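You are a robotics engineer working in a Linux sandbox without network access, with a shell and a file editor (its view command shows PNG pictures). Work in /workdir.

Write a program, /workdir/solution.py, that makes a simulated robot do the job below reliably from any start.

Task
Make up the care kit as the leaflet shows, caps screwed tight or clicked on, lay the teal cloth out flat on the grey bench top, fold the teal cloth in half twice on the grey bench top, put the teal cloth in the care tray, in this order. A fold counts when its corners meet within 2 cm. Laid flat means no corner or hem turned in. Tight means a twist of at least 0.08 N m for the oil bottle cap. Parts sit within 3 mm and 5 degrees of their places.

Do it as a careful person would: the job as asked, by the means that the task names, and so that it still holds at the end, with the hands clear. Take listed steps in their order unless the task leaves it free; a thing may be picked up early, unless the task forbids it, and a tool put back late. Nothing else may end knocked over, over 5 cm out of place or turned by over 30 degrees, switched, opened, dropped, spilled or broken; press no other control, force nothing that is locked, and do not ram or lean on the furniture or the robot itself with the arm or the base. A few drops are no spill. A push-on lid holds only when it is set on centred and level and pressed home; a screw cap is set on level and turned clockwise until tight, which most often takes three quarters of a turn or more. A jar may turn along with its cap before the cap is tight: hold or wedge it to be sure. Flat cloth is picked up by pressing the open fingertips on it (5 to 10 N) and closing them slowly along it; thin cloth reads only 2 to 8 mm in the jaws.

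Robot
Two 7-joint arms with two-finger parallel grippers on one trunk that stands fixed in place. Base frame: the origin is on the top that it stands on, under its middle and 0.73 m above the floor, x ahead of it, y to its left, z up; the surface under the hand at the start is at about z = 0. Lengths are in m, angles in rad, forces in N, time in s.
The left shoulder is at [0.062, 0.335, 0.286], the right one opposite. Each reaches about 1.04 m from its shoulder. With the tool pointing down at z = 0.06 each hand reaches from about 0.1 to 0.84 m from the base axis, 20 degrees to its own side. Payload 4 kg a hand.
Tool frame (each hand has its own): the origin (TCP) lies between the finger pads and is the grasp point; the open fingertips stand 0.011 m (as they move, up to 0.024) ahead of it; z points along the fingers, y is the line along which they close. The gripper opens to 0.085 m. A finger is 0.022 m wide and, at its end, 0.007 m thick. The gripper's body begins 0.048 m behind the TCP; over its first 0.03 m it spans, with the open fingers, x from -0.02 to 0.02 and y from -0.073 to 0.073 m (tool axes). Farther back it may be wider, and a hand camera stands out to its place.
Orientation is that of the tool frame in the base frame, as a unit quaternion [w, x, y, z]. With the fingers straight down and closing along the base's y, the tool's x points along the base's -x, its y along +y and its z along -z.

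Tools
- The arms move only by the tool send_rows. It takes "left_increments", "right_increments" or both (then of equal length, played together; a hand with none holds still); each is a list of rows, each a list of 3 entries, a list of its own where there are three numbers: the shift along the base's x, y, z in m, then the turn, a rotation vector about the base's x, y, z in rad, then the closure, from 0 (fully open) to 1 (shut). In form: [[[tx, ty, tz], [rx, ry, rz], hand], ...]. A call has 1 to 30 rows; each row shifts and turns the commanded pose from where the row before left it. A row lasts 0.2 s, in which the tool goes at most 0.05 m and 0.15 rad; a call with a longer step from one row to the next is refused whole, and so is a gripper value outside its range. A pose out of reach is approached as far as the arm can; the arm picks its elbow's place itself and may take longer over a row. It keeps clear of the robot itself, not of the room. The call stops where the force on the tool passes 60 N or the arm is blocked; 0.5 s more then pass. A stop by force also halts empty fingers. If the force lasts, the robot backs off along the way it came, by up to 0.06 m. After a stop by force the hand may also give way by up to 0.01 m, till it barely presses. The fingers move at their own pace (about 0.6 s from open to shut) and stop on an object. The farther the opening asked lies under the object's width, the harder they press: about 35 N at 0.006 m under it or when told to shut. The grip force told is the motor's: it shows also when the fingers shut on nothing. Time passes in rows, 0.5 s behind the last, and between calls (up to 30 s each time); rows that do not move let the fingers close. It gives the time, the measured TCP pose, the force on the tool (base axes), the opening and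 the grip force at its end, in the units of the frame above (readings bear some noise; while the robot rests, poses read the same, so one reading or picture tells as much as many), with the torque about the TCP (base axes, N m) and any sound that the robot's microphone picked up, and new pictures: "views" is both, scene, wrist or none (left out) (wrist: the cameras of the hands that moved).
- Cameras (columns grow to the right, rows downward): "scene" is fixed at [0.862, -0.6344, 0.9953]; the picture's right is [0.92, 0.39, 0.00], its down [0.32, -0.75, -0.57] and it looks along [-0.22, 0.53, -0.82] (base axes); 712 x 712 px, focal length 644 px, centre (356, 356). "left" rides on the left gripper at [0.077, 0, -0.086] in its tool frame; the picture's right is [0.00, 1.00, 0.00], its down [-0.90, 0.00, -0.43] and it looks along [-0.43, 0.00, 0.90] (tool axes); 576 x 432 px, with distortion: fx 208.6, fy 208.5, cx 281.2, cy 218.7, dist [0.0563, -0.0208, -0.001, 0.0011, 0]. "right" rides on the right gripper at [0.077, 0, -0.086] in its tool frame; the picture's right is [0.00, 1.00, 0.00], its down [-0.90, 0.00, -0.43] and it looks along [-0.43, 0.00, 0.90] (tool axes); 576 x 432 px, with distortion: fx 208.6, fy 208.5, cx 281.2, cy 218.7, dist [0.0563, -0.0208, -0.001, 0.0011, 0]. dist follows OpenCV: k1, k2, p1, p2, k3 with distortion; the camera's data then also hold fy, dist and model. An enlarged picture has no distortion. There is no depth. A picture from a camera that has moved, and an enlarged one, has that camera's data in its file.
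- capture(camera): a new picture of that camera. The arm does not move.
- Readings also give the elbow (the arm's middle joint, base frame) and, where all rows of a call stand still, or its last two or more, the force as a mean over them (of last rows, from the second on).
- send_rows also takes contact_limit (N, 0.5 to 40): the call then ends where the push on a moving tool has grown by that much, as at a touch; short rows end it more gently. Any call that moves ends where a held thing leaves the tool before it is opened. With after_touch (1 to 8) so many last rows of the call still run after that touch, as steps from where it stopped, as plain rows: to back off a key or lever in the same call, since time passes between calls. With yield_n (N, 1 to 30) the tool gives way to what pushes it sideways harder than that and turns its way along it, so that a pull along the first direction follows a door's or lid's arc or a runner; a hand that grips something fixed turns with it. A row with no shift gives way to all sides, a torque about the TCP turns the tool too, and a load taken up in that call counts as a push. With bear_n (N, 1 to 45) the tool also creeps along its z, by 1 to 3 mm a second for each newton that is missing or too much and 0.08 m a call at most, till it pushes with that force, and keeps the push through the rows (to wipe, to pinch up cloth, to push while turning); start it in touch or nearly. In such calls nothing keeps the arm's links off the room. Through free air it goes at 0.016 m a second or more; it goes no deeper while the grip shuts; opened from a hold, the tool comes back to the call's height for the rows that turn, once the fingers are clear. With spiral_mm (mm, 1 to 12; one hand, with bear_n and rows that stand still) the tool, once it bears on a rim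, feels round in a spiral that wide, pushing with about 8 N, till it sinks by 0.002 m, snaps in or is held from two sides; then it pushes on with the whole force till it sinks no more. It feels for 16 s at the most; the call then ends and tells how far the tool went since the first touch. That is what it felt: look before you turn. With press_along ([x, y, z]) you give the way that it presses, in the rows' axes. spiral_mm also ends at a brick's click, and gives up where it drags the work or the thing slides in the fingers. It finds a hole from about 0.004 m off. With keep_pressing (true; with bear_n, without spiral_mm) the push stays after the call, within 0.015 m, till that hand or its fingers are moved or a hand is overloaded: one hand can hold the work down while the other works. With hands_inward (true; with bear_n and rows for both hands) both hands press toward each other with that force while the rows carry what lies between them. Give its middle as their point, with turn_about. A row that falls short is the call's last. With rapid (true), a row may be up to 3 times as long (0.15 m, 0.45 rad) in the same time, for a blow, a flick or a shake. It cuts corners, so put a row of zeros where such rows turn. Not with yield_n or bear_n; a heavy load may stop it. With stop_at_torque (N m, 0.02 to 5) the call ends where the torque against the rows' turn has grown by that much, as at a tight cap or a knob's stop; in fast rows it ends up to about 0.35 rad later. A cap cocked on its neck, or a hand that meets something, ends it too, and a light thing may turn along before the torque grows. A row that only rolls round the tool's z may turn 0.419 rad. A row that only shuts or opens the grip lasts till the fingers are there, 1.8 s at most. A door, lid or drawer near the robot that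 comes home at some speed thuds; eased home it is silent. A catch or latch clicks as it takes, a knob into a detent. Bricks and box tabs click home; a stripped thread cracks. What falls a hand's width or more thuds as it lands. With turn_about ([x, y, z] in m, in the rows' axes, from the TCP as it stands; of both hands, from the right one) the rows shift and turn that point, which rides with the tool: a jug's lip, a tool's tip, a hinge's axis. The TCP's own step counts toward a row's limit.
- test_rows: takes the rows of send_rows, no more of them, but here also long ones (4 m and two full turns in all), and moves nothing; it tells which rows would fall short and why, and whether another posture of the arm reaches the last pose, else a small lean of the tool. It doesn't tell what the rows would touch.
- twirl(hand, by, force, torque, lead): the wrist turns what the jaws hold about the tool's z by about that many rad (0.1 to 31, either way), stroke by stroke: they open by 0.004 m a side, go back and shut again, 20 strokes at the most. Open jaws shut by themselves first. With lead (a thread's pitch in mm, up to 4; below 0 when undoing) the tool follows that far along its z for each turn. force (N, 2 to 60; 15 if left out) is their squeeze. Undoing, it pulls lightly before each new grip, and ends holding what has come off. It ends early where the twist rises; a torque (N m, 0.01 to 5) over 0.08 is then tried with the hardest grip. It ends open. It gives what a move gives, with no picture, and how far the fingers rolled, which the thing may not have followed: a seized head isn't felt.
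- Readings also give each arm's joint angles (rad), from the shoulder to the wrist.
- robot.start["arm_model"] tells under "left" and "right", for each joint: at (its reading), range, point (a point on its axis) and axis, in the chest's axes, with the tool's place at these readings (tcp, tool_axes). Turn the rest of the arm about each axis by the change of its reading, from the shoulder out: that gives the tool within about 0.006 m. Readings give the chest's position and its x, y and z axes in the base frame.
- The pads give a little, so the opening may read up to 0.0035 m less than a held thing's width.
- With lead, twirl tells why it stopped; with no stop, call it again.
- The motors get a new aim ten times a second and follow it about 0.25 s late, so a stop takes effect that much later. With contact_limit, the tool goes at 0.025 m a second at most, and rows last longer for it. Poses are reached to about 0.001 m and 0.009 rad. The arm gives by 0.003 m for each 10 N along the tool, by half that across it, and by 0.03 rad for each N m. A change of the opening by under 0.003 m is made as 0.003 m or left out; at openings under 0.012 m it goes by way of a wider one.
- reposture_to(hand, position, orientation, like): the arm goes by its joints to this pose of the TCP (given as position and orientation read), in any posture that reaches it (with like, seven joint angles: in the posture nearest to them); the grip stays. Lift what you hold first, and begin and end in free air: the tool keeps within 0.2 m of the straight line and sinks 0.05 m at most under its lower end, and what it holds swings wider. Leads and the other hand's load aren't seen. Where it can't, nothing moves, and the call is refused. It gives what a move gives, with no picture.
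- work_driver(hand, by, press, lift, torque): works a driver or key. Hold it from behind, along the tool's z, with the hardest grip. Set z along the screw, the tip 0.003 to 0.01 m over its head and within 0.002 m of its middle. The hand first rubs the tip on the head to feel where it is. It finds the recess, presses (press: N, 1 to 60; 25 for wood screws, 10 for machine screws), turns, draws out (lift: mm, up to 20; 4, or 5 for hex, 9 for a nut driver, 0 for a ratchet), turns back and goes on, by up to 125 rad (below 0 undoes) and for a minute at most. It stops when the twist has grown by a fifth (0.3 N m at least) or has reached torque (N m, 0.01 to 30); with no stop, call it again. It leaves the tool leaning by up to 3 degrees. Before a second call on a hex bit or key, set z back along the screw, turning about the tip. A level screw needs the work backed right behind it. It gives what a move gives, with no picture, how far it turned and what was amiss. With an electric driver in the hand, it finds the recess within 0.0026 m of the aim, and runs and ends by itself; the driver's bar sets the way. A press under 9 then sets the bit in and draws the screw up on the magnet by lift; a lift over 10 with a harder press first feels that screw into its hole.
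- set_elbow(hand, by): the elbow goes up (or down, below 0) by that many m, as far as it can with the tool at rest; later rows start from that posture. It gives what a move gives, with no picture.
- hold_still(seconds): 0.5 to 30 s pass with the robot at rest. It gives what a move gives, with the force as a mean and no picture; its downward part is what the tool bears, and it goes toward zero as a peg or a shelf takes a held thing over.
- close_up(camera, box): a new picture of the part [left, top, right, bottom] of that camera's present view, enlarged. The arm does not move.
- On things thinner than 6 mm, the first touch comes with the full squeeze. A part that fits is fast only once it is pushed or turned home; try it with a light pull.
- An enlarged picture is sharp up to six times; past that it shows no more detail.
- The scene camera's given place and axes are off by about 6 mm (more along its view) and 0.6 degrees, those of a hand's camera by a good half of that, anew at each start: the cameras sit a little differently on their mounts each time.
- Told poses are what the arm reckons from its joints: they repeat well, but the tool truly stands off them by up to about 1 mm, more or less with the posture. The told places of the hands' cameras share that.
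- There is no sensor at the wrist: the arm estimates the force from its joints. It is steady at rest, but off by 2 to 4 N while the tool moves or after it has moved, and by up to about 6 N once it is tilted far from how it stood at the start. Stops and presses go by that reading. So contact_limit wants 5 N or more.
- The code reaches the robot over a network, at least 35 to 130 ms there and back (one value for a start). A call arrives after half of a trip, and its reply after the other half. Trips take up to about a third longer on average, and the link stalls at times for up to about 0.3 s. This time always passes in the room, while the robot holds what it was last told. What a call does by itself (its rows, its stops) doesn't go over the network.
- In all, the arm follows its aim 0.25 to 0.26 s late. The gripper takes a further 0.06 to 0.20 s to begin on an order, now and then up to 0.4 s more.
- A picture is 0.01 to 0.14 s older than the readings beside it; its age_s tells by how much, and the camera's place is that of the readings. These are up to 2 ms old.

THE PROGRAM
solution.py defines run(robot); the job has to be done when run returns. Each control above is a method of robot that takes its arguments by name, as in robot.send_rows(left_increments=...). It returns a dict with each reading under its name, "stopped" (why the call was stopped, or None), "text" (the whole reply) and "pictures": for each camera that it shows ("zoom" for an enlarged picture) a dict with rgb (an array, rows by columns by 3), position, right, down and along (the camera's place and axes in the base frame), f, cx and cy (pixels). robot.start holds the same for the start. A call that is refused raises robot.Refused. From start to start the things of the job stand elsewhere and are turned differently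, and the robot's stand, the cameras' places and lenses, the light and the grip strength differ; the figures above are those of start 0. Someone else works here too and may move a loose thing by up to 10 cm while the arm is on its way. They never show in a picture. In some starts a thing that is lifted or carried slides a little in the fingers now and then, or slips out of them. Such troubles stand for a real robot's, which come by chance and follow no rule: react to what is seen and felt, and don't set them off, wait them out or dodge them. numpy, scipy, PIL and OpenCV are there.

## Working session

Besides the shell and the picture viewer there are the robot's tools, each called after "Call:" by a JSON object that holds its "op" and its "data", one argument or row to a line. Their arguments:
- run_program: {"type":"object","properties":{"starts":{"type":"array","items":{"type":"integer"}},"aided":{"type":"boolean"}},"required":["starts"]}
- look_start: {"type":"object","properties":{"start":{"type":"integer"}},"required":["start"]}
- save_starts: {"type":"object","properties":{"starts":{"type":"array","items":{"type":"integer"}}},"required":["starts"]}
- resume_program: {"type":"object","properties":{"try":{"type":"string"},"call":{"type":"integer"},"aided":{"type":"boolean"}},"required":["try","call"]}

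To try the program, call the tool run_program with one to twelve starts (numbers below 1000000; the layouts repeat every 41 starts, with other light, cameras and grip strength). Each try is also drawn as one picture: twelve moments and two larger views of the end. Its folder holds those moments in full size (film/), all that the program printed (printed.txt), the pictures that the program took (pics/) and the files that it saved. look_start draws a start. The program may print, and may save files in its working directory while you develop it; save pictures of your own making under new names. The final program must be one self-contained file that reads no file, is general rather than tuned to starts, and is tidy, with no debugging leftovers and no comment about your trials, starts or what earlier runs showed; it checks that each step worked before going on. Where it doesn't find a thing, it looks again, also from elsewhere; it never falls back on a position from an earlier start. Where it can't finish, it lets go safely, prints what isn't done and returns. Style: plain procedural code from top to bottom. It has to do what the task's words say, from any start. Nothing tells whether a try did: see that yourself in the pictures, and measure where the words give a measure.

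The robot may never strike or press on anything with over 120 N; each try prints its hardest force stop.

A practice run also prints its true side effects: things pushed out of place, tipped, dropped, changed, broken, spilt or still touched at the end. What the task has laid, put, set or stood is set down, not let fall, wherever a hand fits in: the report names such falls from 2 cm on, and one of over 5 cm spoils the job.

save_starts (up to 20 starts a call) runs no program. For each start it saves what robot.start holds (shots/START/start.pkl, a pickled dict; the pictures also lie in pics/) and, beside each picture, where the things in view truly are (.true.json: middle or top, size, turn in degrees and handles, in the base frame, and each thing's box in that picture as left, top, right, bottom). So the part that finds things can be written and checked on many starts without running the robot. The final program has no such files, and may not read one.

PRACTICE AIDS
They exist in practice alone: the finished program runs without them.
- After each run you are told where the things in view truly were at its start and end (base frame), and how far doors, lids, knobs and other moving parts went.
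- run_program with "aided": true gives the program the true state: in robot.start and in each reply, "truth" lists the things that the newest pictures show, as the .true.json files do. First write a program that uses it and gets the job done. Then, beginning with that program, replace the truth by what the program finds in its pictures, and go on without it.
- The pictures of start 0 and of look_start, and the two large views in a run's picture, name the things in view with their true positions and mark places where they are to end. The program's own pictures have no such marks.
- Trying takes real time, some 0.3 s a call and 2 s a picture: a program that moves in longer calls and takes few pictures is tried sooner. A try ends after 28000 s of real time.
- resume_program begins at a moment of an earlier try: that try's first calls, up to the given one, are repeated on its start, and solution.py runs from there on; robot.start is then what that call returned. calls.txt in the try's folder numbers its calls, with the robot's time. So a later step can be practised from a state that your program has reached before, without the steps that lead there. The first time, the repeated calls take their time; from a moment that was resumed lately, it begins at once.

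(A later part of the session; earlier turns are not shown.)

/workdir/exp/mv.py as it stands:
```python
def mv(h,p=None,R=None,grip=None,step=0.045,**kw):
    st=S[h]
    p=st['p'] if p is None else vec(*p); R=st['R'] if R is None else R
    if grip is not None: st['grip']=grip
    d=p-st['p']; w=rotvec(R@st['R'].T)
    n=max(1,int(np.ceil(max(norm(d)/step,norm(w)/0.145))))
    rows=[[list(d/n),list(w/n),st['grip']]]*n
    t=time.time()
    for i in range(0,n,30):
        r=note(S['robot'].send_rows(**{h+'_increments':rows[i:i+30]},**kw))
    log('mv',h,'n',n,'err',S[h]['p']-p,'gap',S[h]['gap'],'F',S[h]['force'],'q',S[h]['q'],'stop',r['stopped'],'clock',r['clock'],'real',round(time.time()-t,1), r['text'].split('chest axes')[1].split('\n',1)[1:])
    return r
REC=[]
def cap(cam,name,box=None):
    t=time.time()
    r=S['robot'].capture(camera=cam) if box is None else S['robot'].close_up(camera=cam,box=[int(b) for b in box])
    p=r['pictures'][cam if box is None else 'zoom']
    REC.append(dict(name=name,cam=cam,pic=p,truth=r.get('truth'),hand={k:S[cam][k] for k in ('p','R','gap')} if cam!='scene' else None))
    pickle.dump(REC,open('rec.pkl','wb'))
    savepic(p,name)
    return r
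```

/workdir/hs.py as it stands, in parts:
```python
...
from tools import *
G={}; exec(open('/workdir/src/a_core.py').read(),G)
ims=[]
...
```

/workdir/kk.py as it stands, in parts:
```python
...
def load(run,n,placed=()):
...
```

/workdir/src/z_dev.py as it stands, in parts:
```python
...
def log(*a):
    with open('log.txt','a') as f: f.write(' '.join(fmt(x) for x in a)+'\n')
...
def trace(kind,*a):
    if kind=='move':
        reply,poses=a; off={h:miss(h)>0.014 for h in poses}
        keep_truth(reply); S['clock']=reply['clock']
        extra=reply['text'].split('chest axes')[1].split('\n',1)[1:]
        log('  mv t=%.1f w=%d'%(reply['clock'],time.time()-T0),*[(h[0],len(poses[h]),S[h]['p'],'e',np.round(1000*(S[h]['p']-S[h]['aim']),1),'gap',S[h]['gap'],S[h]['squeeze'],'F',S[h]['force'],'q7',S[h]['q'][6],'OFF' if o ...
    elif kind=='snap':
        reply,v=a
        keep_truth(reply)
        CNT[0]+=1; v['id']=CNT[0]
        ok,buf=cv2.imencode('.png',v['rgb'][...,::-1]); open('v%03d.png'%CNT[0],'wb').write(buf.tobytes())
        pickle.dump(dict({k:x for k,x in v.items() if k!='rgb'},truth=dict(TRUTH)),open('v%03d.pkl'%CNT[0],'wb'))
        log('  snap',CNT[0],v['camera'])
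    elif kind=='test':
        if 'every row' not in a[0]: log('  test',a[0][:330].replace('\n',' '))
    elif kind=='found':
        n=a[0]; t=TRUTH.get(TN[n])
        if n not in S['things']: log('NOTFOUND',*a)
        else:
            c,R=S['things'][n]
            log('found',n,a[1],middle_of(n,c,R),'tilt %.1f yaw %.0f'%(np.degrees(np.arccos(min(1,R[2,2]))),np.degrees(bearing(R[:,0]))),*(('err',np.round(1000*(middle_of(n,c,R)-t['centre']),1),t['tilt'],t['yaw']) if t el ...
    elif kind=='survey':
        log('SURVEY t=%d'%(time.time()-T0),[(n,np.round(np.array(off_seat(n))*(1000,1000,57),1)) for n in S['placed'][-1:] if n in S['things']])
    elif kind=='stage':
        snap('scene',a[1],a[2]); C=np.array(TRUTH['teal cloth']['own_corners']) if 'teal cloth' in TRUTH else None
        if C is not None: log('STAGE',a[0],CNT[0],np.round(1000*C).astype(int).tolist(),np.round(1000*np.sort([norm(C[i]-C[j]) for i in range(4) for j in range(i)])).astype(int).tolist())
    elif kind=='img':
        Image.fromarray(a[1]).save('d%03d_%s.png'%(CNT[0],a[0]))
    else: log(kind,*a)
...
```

```bash
cd /workdir && for s in 0 1 2 4 6 7 8 9 10 12 13 15; do echo "== $s"; awk '/TRUTH.*fold /{p=1} /TRUTH.*(ends|hem|scr|one) /{p=0} p' runs/029_start$s/log.txt | grep -E "^(TRUTH|STAGE|GAPS|FOLDED)" | cut -c1-230 | sed 's/TRUTH \([0-9]* [a-z0-9]*\) .*pairs/T \1/' | head -14; done
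```

```text
== 0
T 0 fold [290.0, 290.0, 291.0, 296.0, 408.0, 418.0] ((0.397 0.118 0.004) (0.388 -0.172 0.003) (0.678 -0.191 0.001) (0.687 0.105 0.005))
GAPS (0.0022 0.0022) ([1.3, 0.5, -0.9] [-1.6, 1.8, -1.1]) 0.04 7
STAGE pinched 26 ((398 105 3) (388 -155 3) (680 -176 1) (688 85 4)) (260 261 291 293 384 398)
STAGE hang 27 ((418 158 31) (421 140 29) (711 117 38) (706 124 40)) (9 18 286 290 291 296)
STAGE laid 28 ((404 87 4) (406 79 1) (703 58 2) (695 60 5)) (9 9 290 292 298 300)
FOLDED 0.5 [-0.0022, -0.0002, -0.0016, 0.0061] 0.0039 [0.0033, 0.0022, 0.0008, 0.0021]
T 0 fold [9.0, 9.0, 290.0, 292.0, 298.0, 300.0] ((0.404 0.087 0.004) (0.406 0.079 0.001) (0.703 0.058 0.002) (0.695 0.06 0.005))
GAPS (0.0029 0.0029) ([0.7, -1.1, -0.6] [-1.7, 2.7, -1.1]) 0.07 10
STAGE pinched 31 ((442 92 5) (436 81 1) (675 56 3) (664 59 4)) (11 13 224 229 236 240)
STAGE hang 32 ((396 77 37) (411 68 32) (435 58 20) (438 68 41)) (18 23 28 29 43 47)
STAGE laid 33 ((476 77 4) (477 69 1) (467 57 1) (494 68 1)) (9 16 17 20 22 29)
FOLDED 0.262 [0.0007, 0.0024, 0.0028, 0.0089] 0.0095 [0.0013, 0.0036, 0.0111, 0.0021]
T 0 bad2 [9.0, 16.0, 17.0, 19.0, 23.0, 30.0] ((0.477 0.076 0.005) (0.477 0.068 0.001) (0.467 0.056 0.001) (0.494 0.068 0.001))
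T 0 fold [283.0, 286.0, 286.0, 294.0, 401.0, 411.0] ((0.693 -0.17 0.012) (0.684 0.124 0.002) (0.399 0.103 0.001) (0.41 -0.183 0.004))
== 1
T 1 fold [290.0, 290.0, 293.0, 295.0, 412.0, 414.0] ((0.394 -0.178 0.007) (0.689 -0.176 0.001) (0.685 0.117 0.008) (0.395 0.112 0.002))
GAPS (0.0019 0.0019) ([2.1, -0.5, -0.5] [-1.0, -0.1, -0.3]) 0.04 7
STAGE pinched 23 ((396 -163 7) (690 -158 1) (688 99 8) (395 96 2)) (257 259 293 294 389 392)
STAGE hang 24 ((393 100 31) (666 143 30) (681 158 33) (395 115 28)) (15 21 272 276 289 294)
STAGE laid 25 ((394 53 1) (688 72 1) (690 86 7) (397 60 3)) (8 15 291 294 295 298)
FOLDED 0.4994 [-0.0006, -0.0003, 0.0006, 0.0013] 0.003 [0.0013, 0.0042, 0.0, 0.0003]
T 1 fold [8.0, 15.0, 291.0, 294.0, 295.0, 298.0] ((0.394 0.053 0.001) (0.688 0.073 0.001) (0.69 0.087 0.007) (0.397 0.06 0.003))
GAPS (0.0032 0.0027) ([2.0, -1.0, -1.6] [-0.4, -0.8, -1.3]) 0.07 10
STAGE pinched 28 ((418 52 1) (657 76 2) (656 85 9) (423 58 3)) (8 11 235 235 240 240)
STAGE hang 29 ((677 55 18) (685 61 31) (690 72 36) (663 68 35)) (13 16 23 26 27 28)
STAGE laid 30 ((628 58 1) (620 66 3) (621 75 10) (605 72 1)) (11 11 16 19 20 27)
FOLDED 0.2754 [-0.0017, 0.0031, 0.0158, 0.0196] 0.0152 [0.0186, 0.0035, 0.0012, 0.0124]
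T 1 bad2 [10.0, 17.0, 19.0, 21.0, 27.0, 40.0] ((0.627 0.057 0.001) (0.613 0.069 0.005) (0.601 0.086 0.008) (0.604 0.071 0.001))
T 1 fold [289.0, 293.0, 294.0, 295.0, 409.0, 419.0] ((0.699 -0.177 0.001) (0.71 0.116 0.001) (0.415 0.131 0.006) (0.406 -0.158 0.001))
== 2
T 2 fold [289.0, 290.0, 292.0, 294.0, 411.0, 412.0] ((0.688 -0.16 0.009) (0.671 0.134 0.007) (0.383 0.116 0.001) (0.399 -0.176 0.001))
GAPS (0.0021 0.0021) ([0.7, -0.2, -1.0] [1.2, 1.0, 0.4]) 0.04 7
STAGE pinched 27 ((690 -142 10) (674 117 7) (383 99 1) (399 -158 1)) (257 260 292 292 389 390)
STAGE hang 28 ((673 136 27) (664 165 31) (387 116 31) (391 113 27)) (6 31 278 281 283 287)
STAGE laid 29 ((690 84 1) (684 86 8) (392 56 1) (394 57 1)) (2 9 292 294 297 299)
FOLDED 0.4898 [-0.0033, -0.0032, -0.0001, 0.003] 0.005 [0.0042, 0.0049, 0.0016, 0.0006]
T 2 fold [2.0, 9.0, 292.0, 294.0, 297.0, 299.0] ((0.69 0.084 0.001) (0.684 0.086 0.007) (0.392 0.056 0.001) (0.394 0.057 0.001))
GAPS (0.0027 0.0027) ([0.4, 0.9, -0.9] [0.0, -0.4, 0.9]) 0.07 10
STAGE pinched 32 ((667 81 1) (655 81 8) (425 60 2) (426 62 1)) (2 14 230 231 242 243)
STAGE hang 33 ((432 56 19) (449 64 38) (417 68 33) (420 69 31)) (4 21 24 27 30 33)
STAGE laid 34 ((472 63 2) (500 71 1) (476 73 3) (479 75 1)) (4 11 14 21 24 29)
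FOLDED 0.2626 [0.0002, 0.0017, 0.0021, 0.0145] 0.0077 [0.0018, 0.0073, 0.0031, 0.01]
T 2 bad2 [5.0, 11.0, 11.0, 18.0, 19.0, 29.0] ((0.473 0.061 0.004) (0.5 0.071 0.001) (0.484 0.061 0.004) (0.483 0.065 0.002))
T 2 fold [285.0, 292.0, 292.0, 294.0, 408.0, 415.0] ((0.395 -0.171 0.001) (0.39 0.121 0.001) (0.675 0.135 0.001) (0.687 -0.159 0.001))
== 4
T 4 fold [288.0, 288.0, 292.0, 293.0, 409.0, 413.0] ((0.378 -0.178 0.001) (0.666 -0.193 0.001) (0.683 0.1 0.001) (0.395 0.114 0.001))
GAPS (0.002 0.002) ([-0.1, 1.4, 1.0] [-0.3, -0.1, -1.5]) 0.04 7
STAGE pinched 28 ((377 -162 1) (668 -177 1) (685 81 1) (394 97 1)) (259 260 291 291 387 392)
STAGE hang 29 ((412 135 30) (704 116 37) (711 119 39) (422 139 28)) (8 11 283 290 293 300)
STAGE laid 30 ((400 81 1) (694 56 1) (699 58 2) (411 88 4)) (5 13 285 290 295 300)
FOLDED 0.4939 [-0.0024, -0.0004, -0.0046, 0.0044] 0.0056 [0.0076, 0.0023, 0.0002, 0.0057]
T 4 fold [5.0, 13.0, 285.0, 289.0, 295.0, 299.0] ((0.4 0.081 0.001) (0.694 0.056 0.001) (0.698 0.058 0.002) (0.411 0.088 0.004))
GAPS (0.0029 0.0023) ([0.4, -1.1, -0.8] [-1.8, 0.4, -2.9]) 0.07 10
STAGE pinched 33 ((425 79 1) (668 59 1) (665 64 2) (444 85 4)) (6 20 222 226 240 244)
STAGE hang 34 ((408 50 1) (425 61 32) (431 70 37) (412 69 32)) (12 15 20 37 37 47)
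STAGE laid 35 ((447 51 1) (484 61 1) (490 70 1) (474 69 2)) (11 13 16 32 38 47)
FOLDED 0.2728 [-0.0009, 0.0012, 0.0014, 0.0304] 0.0107 [0.0031, 0.0135, 0.0027, 0.0032]
T 4 bad2 [11.0, 13.0, 16.0, 32.0, 38.0, 47.0] ((0.447 0.052 0.001) (0.484 0.061 0.001) (0.49 0.07 0.001) (0.474 0.07 0.002))
T 4 fold [290.0, 290.0, 291.0, 291.0, 405.0, 417.0] ((0.408 -0.18 0.001) (0.698 -0.159 0.001) (0.684 0.132 0.004) (0.395 0.11 0.001))
== 6
T 6 fold [286.0, 290.0, 293.0, 294.0, 406.0, 417.0] ((0.7 -0.194 0.001) (0.684 0.099 0.001) (0.398 0.093 0.005) (0.406 -0.197 0.007))
GAPS (0.0019 0.0019) ([0.0, 2.0, -1.6] [0.4, 2.1, 0.3]) 0.04 7
STAGE pinched 34 ((701 -177 1) (685 82 1) (396 75 5) (406 -180 8)) (255 259 289 295 383 396)
T 6 fold [288.0, 289.0, 290.0, 291.0, 408.0, 411.0] ((0.406 -0.175 0.001) (0.696 -0.168 0.001) (0.689 0.123 0.003) (0.401 0.114 0.001))
GAPS (0.0019 0.0024) ([1.0, 2.2, -0.8] [0.1, 0.1, 0.5]) 0.04 7
STAGE pinched 60 ((409 -159 1) (697 -149 1) (694 107 4) (406 101 1)) (256 260 288 288 384 390)
STAGE hang 61 ((413 -155 31) (696 -112 43) (705 -105 39) (423 -155 29)) (10 12 277 286 287 296)
STAGE laid 62 ((408 -99 1) (695 -64 1) (707 -48 1) (416 -100 2)) (8 20 281 289 296 303)
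FOLDED 0.4959 [-0.0025, 0.0005, -0.0017, 0.0028] 0.0077 [0.0011, 0.0009, 0.0029, 0.0112]
T 6 fold [8.0, 17.0, 280.0, 288.0, 293.0, 301.0] ((0.409 -0.099 0.002) (0.695 -0.064 0.001) (0.706 -0.051 0.001) (0.417 -0.1 0.002))
GAPS (0.0029 0.0029) ([0.5, -0.3, -2.5] [0.2, 1.2, 1.8]) 0.07 10
STAGE pinched 65 ((442 -98 2) (665 -65 1) (680 -53 1) (447 -98 1)) (5 19 220 225 237 242)
STAGE hang 66 ((416 -90 33) (443 -74 48) (435 -66 23) (415 -82 33)) (8 27 27 32 33 35)
STAGE laid 67 ((473 -87 3) (515 -75 4) (473 -68 2) (476 -85 2)) (4 17 19 40 43 44)
== 7
T 7 fold [283.0, 283.0, 293.0, 296.0, 402.0, 415.0] ((0.39 0.119 0.001) (0.673 0.126 0.001) (0.701 -0.156 0.001) (0.406 -0.174 0.001))
GAPS (0.0019 0.0019) ([0.5, 0.7, 0.7] [-0.5, 1.4, 0.8]) 0.04 7
STAGE pinched 26 ((391 100 1) (678 109 1) (701 -142 1) (406 -160 1)) (252 260 287 296 383 393)
STAGE hang 27 ((415 -145 28) (697 -114 38) (707 -112 38) (419 -145 29)) (4 10 280 284 290 294)
STAGE laid 28 ((404 -86 2) (682 -46 4) (701 -54 1) (410 -89 4)) (7 21 275 281 293 299)
FOLDED 0.5037 [0.0006, 0.0018, -0.0042, 0.0037] 0.0055 [0.0011, 0.0002, 0.0047, 0.0068]
T 7 fold [7.0, 21.0, 276.0, 281.0, 293.0, 299.0] ((0.404 -0.086 0.002) (0.682 -0.046 0.004) (0.701 -0.055 0.001) (0.41 -0.09 0.003))
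GAPS (0.0025 0.0025) ([1.1, -1.4, -0.1] [-0.6, 1.8, 1.3]) 0.07 10
STAGE pinched 31 ((430 -88 1) (651 -51 4) (668 -58 2) (437 -90 3)) (8 18 218 224 233 240)
STAGE hang 32 ((418 -76 25) (441 -35 33) (437 -64 35) (418 -82 42)) (18 25 27 29 48 53)
STAGE laid 33 ((470 -83 1) (493 -39 1) (497 -69 1) (481 -84 3)) (11 22 30 30 47 50)
FOLDED 0.2749 [-0.0011, 0.0052, 0.0117, 0.0166] 0.0113 [0.0019, 0.0135, 0.0014, 0.0008]
T 7 bad2 [5.0, 24.0, 29.0, 30.0, 47.0, 49.0] ((0.472 -0.083 0.001) (0.493 -0.039 0.001) (0.497 -0.069 0.001) (0.477 -0.083 0.002))
T 7 fold [284.0, 286.0, 291.0, 294.0, 404.0, 413.0] ((0.678 0.14 0.005) (0.689 -0.154 0.001) (0.398 -0.163 0.003) (0.393 0.121 0.006))
== 8
T 8 fold [286.0, 287.0, 290.0, 294.0, 407.0, 411.0] ((0.703 -0.283 0.002) (0.417 -0.276 0.01) (0.419 0.014 0.004) (0.706 0.011 0.001))
GAPS (0.0019 0.0019) ([-1.4, 0.1, 1.1] [2.0, -0.7, -0.5]) 0.04 7
STAGE pinched 48 ((690 -283 1) (431 -276 11) (434 14 4) (691 11 1)) (257 259 290 294 387 392)
STAGE hang 49 ((388 2 29) (394 16 34) (681 51 36) (673 43 31)) (12 16 280 288 289 297)
STAGE laid 50 ((396 -61 1) (404 -50 14) (695 -30 5) (692 -38 1)) (9 19 289 292 297 301)
FOLDED 0.5052 [-0.002, 0.002, 0.0004, 0.0072] 0.0058 [0.0056, 0.0075, 0.0024, 0.0001]
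T 8 fold [6.0, 22.0, 286.0, 290.0, 297.0, 302.0] ((0.396 -0.06 0.001) (0.407 -0.049 0.016) (0.697 -0.039 0.005) (0.692 -0.038 0.001))
GAPS (0.0035 0.0029) ([-1.6, -2.8, 0.3] [3.2, 3.3, -1.6]) 0.07 10
STAGE pinched 53 ((429 -60 1) (445 -53 16) (657 -33 5) (659 -35 1)) (5 23 213 215 230 231)
STAGE hang 54 ((416 -68 32) (406 -61 49) (441 -40 39) (433 -47 31)) (13 21 27 35 38 42)
STAGE laid 55 ((477 -65 3) (492 -58 16) (494 -38 1) (478 -47 1)) (18 18 21 23 25 32)
FOLDED 0.2612 [-0.0019, 0.0017, 0.0053, 0.0149] 0.0146 [0.0046, 0.0115, 0.0169, 0.0037]
T 8 bad2 [15.0, 19.0, 26.0, 28.0, 28.0, 31.0] ((0.478 -0.064 0.003) (0.499 -0.056 0.02) (0.493 -0.04 0.001) (0.476 -0.049 0.001))
== 9
T 9 fold [284.0, 291.0, 292.0, 295.0, 405.0, 416.0] ((0.687 0.14 0.001) (0.693 -0.155 0.001) (0.402 -0.163 0.001) (0.396 0.121 0.007))
GAPS (0.0019 0.0019) ([-0.1, 1.4, 0.7] [0.6, 3.2, 2.1]) 0.04 7
STAGE pinched 36 ((691 120 1) (695 -138 1) (402 -151 2) (399 105 8)) (256 258 292 293 383 396)
STAGE hang 37 ((714 -119 35) (707 -118 37) (418 -148 29) (424 -130 32)) (7 19 283 290 291 297)
STAGE laid 38 ((701 -57 1) (697 -57 2) (406 -85 3) (409 -72 1)) (4 13 288 292 292 296)
FOLDED 0.4946 [-0.0007, 0.001, -0.003, 0.0057] 0.0141 [0.0001, 0.0024, 0.0059, 0.0062]
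T 9 bad1 [4.0, 14.0, 288.0, 292.0, 292.0, 296.0] ((0.701 -0.057 0.001) (0.697 -0.057 0.002) (0.407 -0.087 0.003) (0.409 -0.073 0.001))
T 9 fold [291.0, 291.0, 293.0, 294.0, 410.0, 417.0] ((0.683 -0.178 0.001) (0.389 -0.168 0.001) (0.397 0.125 0.003) (0.688 0.113 0.006))
GAPS (0.0019 0.0019) ([-0.1, 0.2, 0.9] [2.0, 1.6, 2.2]) 0.04 7
STAGE pinched 48 ((666 -180 1) (406 -168 1) (413 126 2) (673 114 6)) (260 260 294 294 388 397)
STAGE hang 49 ((387 118 30) (400 116 29) (682 145 27) (679 135 31)) (11 13 280 283 292 296)
STAGE laid 50 ((401 47 1) (405 58 1) (697 82 1) (696 66 1)) (12 16 291 293 296 298)
FOLDED 0.5006 [-0.0012, -0.0006, 0.0018, 0.0049] 0.0051 [0.0036, 0.0073, 0.0003, 0.0003]
T 9 fold [11.0, 16.0, 291.0, 293.0, 296.0, 298.0] ((0.401 0.048 0.001) (0.405 0.058 0.001) (0.697 0.082 0.001) (0.696 0.066 0.001))
== 10
T 10 fold [288.0, 290.0, 291.0, 292.0, 401.0, 420.0] ((0.403 0.097 0.005) (0.69 0.078 0.014) (0.687 -0.212 0.001) (0.396 -0.194 0.001))
GAPS (0.0021 0.0021) ([-0.7, 0.6, -0.2] [-1.4, -2.9, -2.5]) 0.04 7
STAGE pinched 36 ((403 82 5) (691 61 14) (690 -194 1) (399 -179 1)) (255 261 289 291 378 398)
STAGE hang 37 ((416 119 28) (703 105 41) (713 84 36) (423 114 28)) (9 24 280 288 292 299)
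STAGE laid 38 ((406 67 5) (693 32 15) (707 34 3) (414 63 1)) (10 19 281 289 294 303)
FOLDED 0.501 [-0.0029, 0.0013, -0.0013, 0.0074] 0.0052 [0.003, 0.0007, 0.0011, 0.0053]
T 10 fold [9.0, 18.0, 281.0, 289.0, 294.0, 303.0] ((0.406 0.067 0.004) (0.693 0.033 0.015) (0.707 0.034 0.003) (0.414 0.063 0.001))
GAPS (0.0029 0.0023) ([-1.5, 0.0, -0.5] [0.0, -2.0, -1.2]) 0.07 10
STAGE pinched 41 ((441 65 5) (669 27 14) (687 27 3) (444 62 1)) (6 21 228 231 246 249)
STAGE hang 42 ((408 53 37) (450 36 41) (434 25 5) (410 45 35)) (8 41 41 43 45 50)
STAGE laid 43 ((478 57 5) (496 50 1) (461 27 1) (479 51 1)) (7 17 20 30 35 42)
FOLDED 0.2664 [-0.0013, 0.0003, 0.003, 0.0271] 0.0191 [0.0014, 0.0243, 0.0019, 0.0099]
T 10 bad2 [7.0, 12.0, 13.0, 31.0, 34.0, 42.0] ((0.485 0.051 0.006) (0.497 0.05 0.001) (0.462 0.027 0.001) (0.486 0.046 0.001))
== 12
T 12 fold [287.0, 289.0, 292.0, 295.0, 405.0, 418.0] ((0.394 -0.206 0.001) (0.394 0.081 0.003) (0.686 0.093 0.003) (0.689 -0.196 0.001))
GAPS (0.002 0.002) ([-0.5, 1.7, 1.3] [1.1, 0.2, -0.9]) 0.04 7
STAGE pinched 33 ((396 -193 1) (397 67 3) (689 77 3) (691 -181 1)) (258 260 292 295 385 398)
STAGE hang 34 ((391 88 31) (400 89 29) (672 105 28) (671 87 35)) (9 19 271 272 280 282)
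STAGE laid 35 ((394 21 3) (403 27 6) (695 53 3) (689 44 1)) (11 11 287 293 296 303)
FOLDED 0.4903 [-0.0038, -0.0009, -0.0041, 0.0044] 0.0076 [0.0036, 0.0049, 0.0032, 0.0016]
T 12 fold [10.0, 11.0, 286.0, 292.0, 295.0, 302.0] ((0.395 0.021 0.003) (0.404 0.027 0.005) (0.695 0.052 0.003) (0.689 0.044 0.001))
GAPS (0.0029 0.0024) ([-0.7, 0.3, 1.2] [-0.7, 0.2, -1.2]) 0.07 10
STAGE pinched 38 ((410 10 3) (433 24 3) (656 51 4) (662 41 1)) (12 27 225 230 249 254)
STAGE hang 39 ((659 6 4) (664 33 37) (685 41 38) (684 25 33)) (17 22 22 43 43 55)
STAGE laid 40 ((645 6 1) (607 35 1) (622 39 2) (622 24 1)) (15 16 19 29 40 48)
FOLDED 0.276 [-0.0001, -0.0, 0.0036, 0.043] 0.0198 [0.0052, 0.0067, 0.0069, 0.0256]
T 12 bad2 [6.0, 11.0, 14.0, 35.0, 43.0, 48.0] ((0.645 0.006 0.001) (0.607 0.035 0.002) (0.612 0.033 0.004) (0.614 0.023 0.001))
== 13
T 13 fold [286.0, 290.0, 290.0, 295.0, 407.0, 414.0] ((0.725 0.048 0.001) (0.727 -0.238 0.001) (0.432 -0.235 0.003) (0.435 0.055 0.001))
GAPS (0.0019 0.0019) ([0.5, 1.3, 0.9] [-1.4, 0.1, -0.2]) 0.04 7
STAGE pinched 26 ((708 52 1) (709 -240 1) (449 -237 3) (450 54 1)) (258 260 291 292 388 392)
STAGE hang 27 ((391 -171 31) (678 -204 30) (673 -224 30) (395 -187 31)) (16 21 280 284 287 289)
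STAGE laid 28 ((392 -112 1) (687 -146 1) (685 -154 6) (397 -124 2)) (10 13 290 291 296 297)
FOLDED 0.4963 [0.0006, 0.0014, -0.0048, 0.0005] 0.0078 [0.0031, 0.0104, 0.0022, 0.0004]
T 13 fold [9.0, 13.0, 290.0, 290.0, 296.0, 296.0] ((0.392 -0.112 0.001) (0.686 -0.146 0.001) (0.685 -0.154 0.006) (0.397 -0.124 0.001))
GAPS (0.0029 0.0029) ([0.1, 1.1, 0.1] [-0.7, -0.8, 0.3]) 0.07 10
STAGE pinched 31 ((424 -123 1) (657 -148 1) (651 -155 7) (431 -131 2)) (11 11 221 227 229 234)
STAGE hang 32 ((654 -127 34) (688 -117 33) (707 -135 43) (655 -131 37)) (5 28 35 36 52 54)
STAGE laid 33 ((612 -132 1) (618 -129 1) (619 -141 1) (604 -136 1)) (7 9 11 12 16 16)
FOLDED 0.2715 [0.002, 0.003, 0.0105, 0.0162] 0.0171 [0.0209, 0.0019, 0.0013, 0.0057]
T 13 bad2 [9.0, 10.0, 13.0, 18.0, 20.0, 26.0] ((0.612 -0.13 0.001) (0.612 -0.11 0.003) (0.61 -0.119 0.007) (0.605 -0.135 0.001))
== 15
T 15 fold [286.0, 293.0, 294.0, 297.0, 412.0, 415.0] ((0.401 0.115 0.003) (0.687 0.117 0.001) (0.693 -0.18 0.001) (0.399 -0.178 0.001))
GAPS (0.002 0.002) ([0.5, -1.8, -0.5] [-0.2, 1.2, -1.2]) 0.04 7
STAGE pinched 32 ((418 115 3) (674 117 1) (679 -179 1) (416 -178 1)) (256 263 293 296 392 393)
STAGE hang 33 ((415 149 28) (417 150 34) (711 130 41) (707 128 37)) (6 6 291 293 295 297)
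STAGE laid 34 ((404 88 3) (404 85 4) (698 58 2) (700 58 1)) (2 3 295 296 297 298)
FOLDED 0.4977 [-0.0017, 0.0012, -0.0022, 0.0016] 0.0048 [0.0045, 0.0001, 0.0008, 0.0021]
T 15 fold [2.0, 3.0, 293.0, 295.0, 296.0, 298.0] ((0.404 0.088 0.003) (0.405 0.086 0.004) (0.697 0.058 0.002) (0.7 0.058 0.001))
GAPS (0.0035 0.0033) ([0.9, -0.3, 0.6] [0.4, 2.2, -1.3]) 0.07 10
STAGE pinched 37 ((435 87 3) (436 84 4) (663 65 2) (669 63 1)) (3 6 228 229 234 235)
STAGE hang 38 ((414 72 29) (413 68 31) (432 78 39) (433 69 30)) (5 13 19 20 21 23)
STAGE laid 39 ((476 76 1) (474 72 4) (499 80 2) (480 72 1)) (5 6 7 21 23 26)
FOLDED 0.2581 [0.0004, 0.0007, 0.0031, 0.006] 0.0049 [0.0046, 0.0058, 0.0039, 0.0017]
T 15 stow [6.0, 6.0, 10.0, 13.0, 19.0, 21.0] ((0.48 0.078 0.002) (0.486 0.08 0.002) (0.499 0.08 0.002) (0.48 0.072 0.001))
GAPS (0.0077 0.0033) ([1.0, -1.6, -1.2] [0.8, 2.0, -0.6]) 0.05 7
```

```bash
cd /workdir && cat mv.py
```

```text
import sys,glob,numpy as np,cv2
from PIL import Image
run=sys.argv[1]; size=int(sys.argv[2]); ids=sys.argv[3:]
d=glob.glob('/workdir/runs/%s*'%run)[0]
fs=[]
for i in ids:
    if i=='plans': fs+=sorted(glob.glob(d+'/d*plan.png'))
    elif '-' in i: a,b=map(int,i.split('-')); fs+=[d+'/v%03d.png'%k for k in range(a,b+1)]
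    else: fs.append(d+'/v%03d.png'%int(i))
ims=[]
for f in fs:
    try: im=np.array(Image.open(f).convert('RGB'))
    except Exception: continue
    im=np.clip(im*(120/max(np.median(im),1)),0,255).astype(np.uint8)
    s=size/max(im.shape[:2]); im=cv2.resize(im,None,fx=s,fy=s,interpolation=cv2.INTER_AREA)
    c=np.zeros((size,size,3),np.uint8); c[:im.shape[0],:im.shape[1]]=im[:size,:size]; cv2.putText(c,f.split('/')[-1][:4],(3,16),0,0.55,(255,255,0),2); ims.append(c)
n=max(1,1600//size)
while len(ims)%n and len(ims)>n: ims.append(np.zeros_like(ims[0]))
Image.fromarray(np.vstack([np.hstack(ims[i:i+n]) for i in range(0,len(ims),n)])).save('/workdir/tmp/m.png')
```

```bash
cd /workdir && cat > mm.py <<'E'
import sys,glob,numpy as np,cv2
from PIL import Image
# mm.py RUN size start:a-b start:a,b ...   one row per arg
run=sys.argv[1]; size=int(sys.argv[2]); rows=[]
for arg in sys.argv[3:]:
    s,ids=arg.split(':'); d='/workdir/runs/%s_start%s'%(run,s); ks=[]
    for i in ids.split(','):
        if '-' in i: a,b=map(int,i.split('-')); ks+=list(range(a,b+1))
        else: ks.append(int(i))
    ims=[]
    for k in ks:
        try: im=np.array(Image.open(d+'/v%03d.png'%k).convert('RGB'))
        except Exception: continue
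        im=np.clip(im*(120/max(np.median(im),1)),0,255).astype(np.uint8)
        f=size/max(im.shape[:2]); im=cv2.resize(im,None,fx=f,fy=f,interpolation=cv2.INTER_AREA)
        c=np.zeros((size,size,3),np.uint8); c[:im.shape[0],:im.shape[1]]=im[:size,:size]; cv2.putText(c,'%s:%d'%(s,k),(3,16),0,0.55,(255,255,0),2); ims.append(c)
    rows.append(ims)
n=max(map(len,rows))
Image.fromarray(np.vstack([np.hstack(r+[np.zeros_like(r[0])]*(n-len(r))) for r in rows])).save('/workdir/tmp/m.png')
E
python3 mm.py 029 400 15:36-39 4:32-35 10:40-43 12:37-40
```

```text
(no output)
```

View /workdir/tmp/m.png

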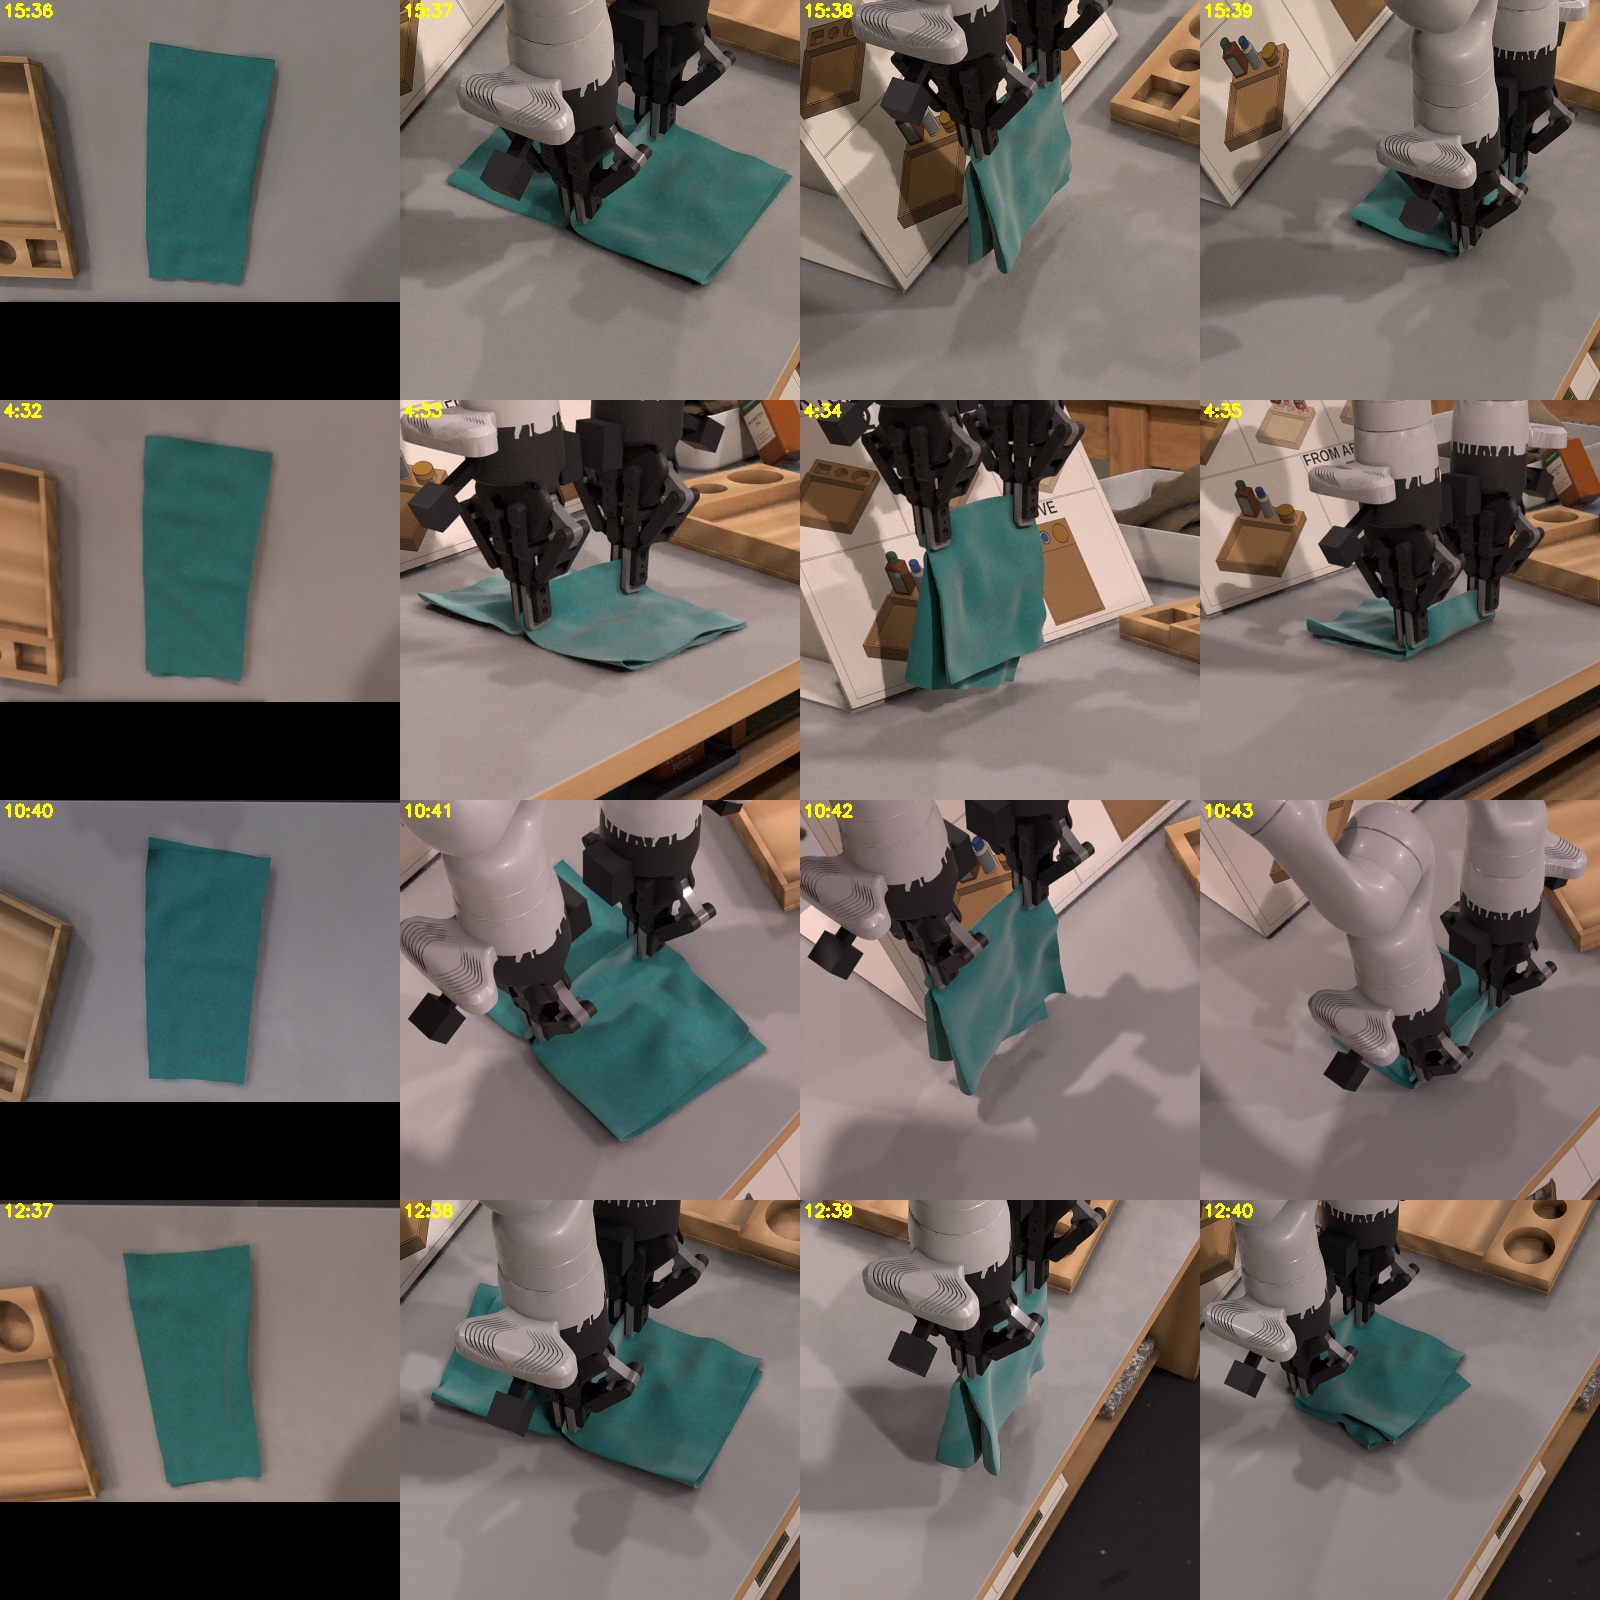

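```bash
cd /workdir && python3 mm.py 029 530 15:39,41,46 0:33,35 1:30,32 2:34,36 >/dev/null; python3 - <<'E'
import pickle,numpy as np,cv2,glob,re
from PIL import Image
import sys
sys.path.insert(0,'/workdir')
src=open('/workdir/src/a_core.py').read(); G={}; exec(src,G)
ims=[]
for s in (0,1,2,4,6,7,8,9,10,12,13,15):
    L=open('/workdir/runs/029_start%d/log.txt'%s).read().split('\n'); n=0; last=None
    for l in L:
        if l.startswith('  snap'): last=int(l.split()[1])
        if l.startswith('FOLDED') and float(l.split()[1])<0.3:
            v=pickle.load(open('/workdir/runs/029_start%d/v%03d.pkl'%(s,last),'rb')); im=np.array(Image.open('/workdir/runs/029_start%d/v%03d.png'%(s,last)).convert('RGB'))
            im=np.clip(im*(105/np.median(im)),0,255).astype(np.uint8).copy()
            C=np.array(v['truth']['teal cloth']['own_corners']); u=G['project'](v,C)
            f=400/im.shape[0]; im=cv2.resize(im,None,fx=f,fy=f,interpolation=cv2.INTER_CUBIC)
            for i,q in enumerate(u*f): cv2.circle(im,(int(q[0]),int(q[1])),2,(255,0,0),-1); cv2.putText(im,str(i),(int(q[0])+3,int(q[1])),0,0.5,(255,255,0),1)
            w=im.shape[1]; im=np.ascontiguousarray(im[:400,(w-400)//2:(w-400)//2+400]); cv2.putText(im,'%d:%d'%(s,last),(3,16),0,0.6,(255,255,0),2); ims.append(im)
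ims=ims[:16]
while len(ims)%4: ims.append(ims[0]*0)
Image.fromarray(np.vstack([np.hstack(ims[i:i+4]) for i in range(0,len(ims),4)])).save('/workdir/tmp/m.png')
E
```

```text
(no output)
```

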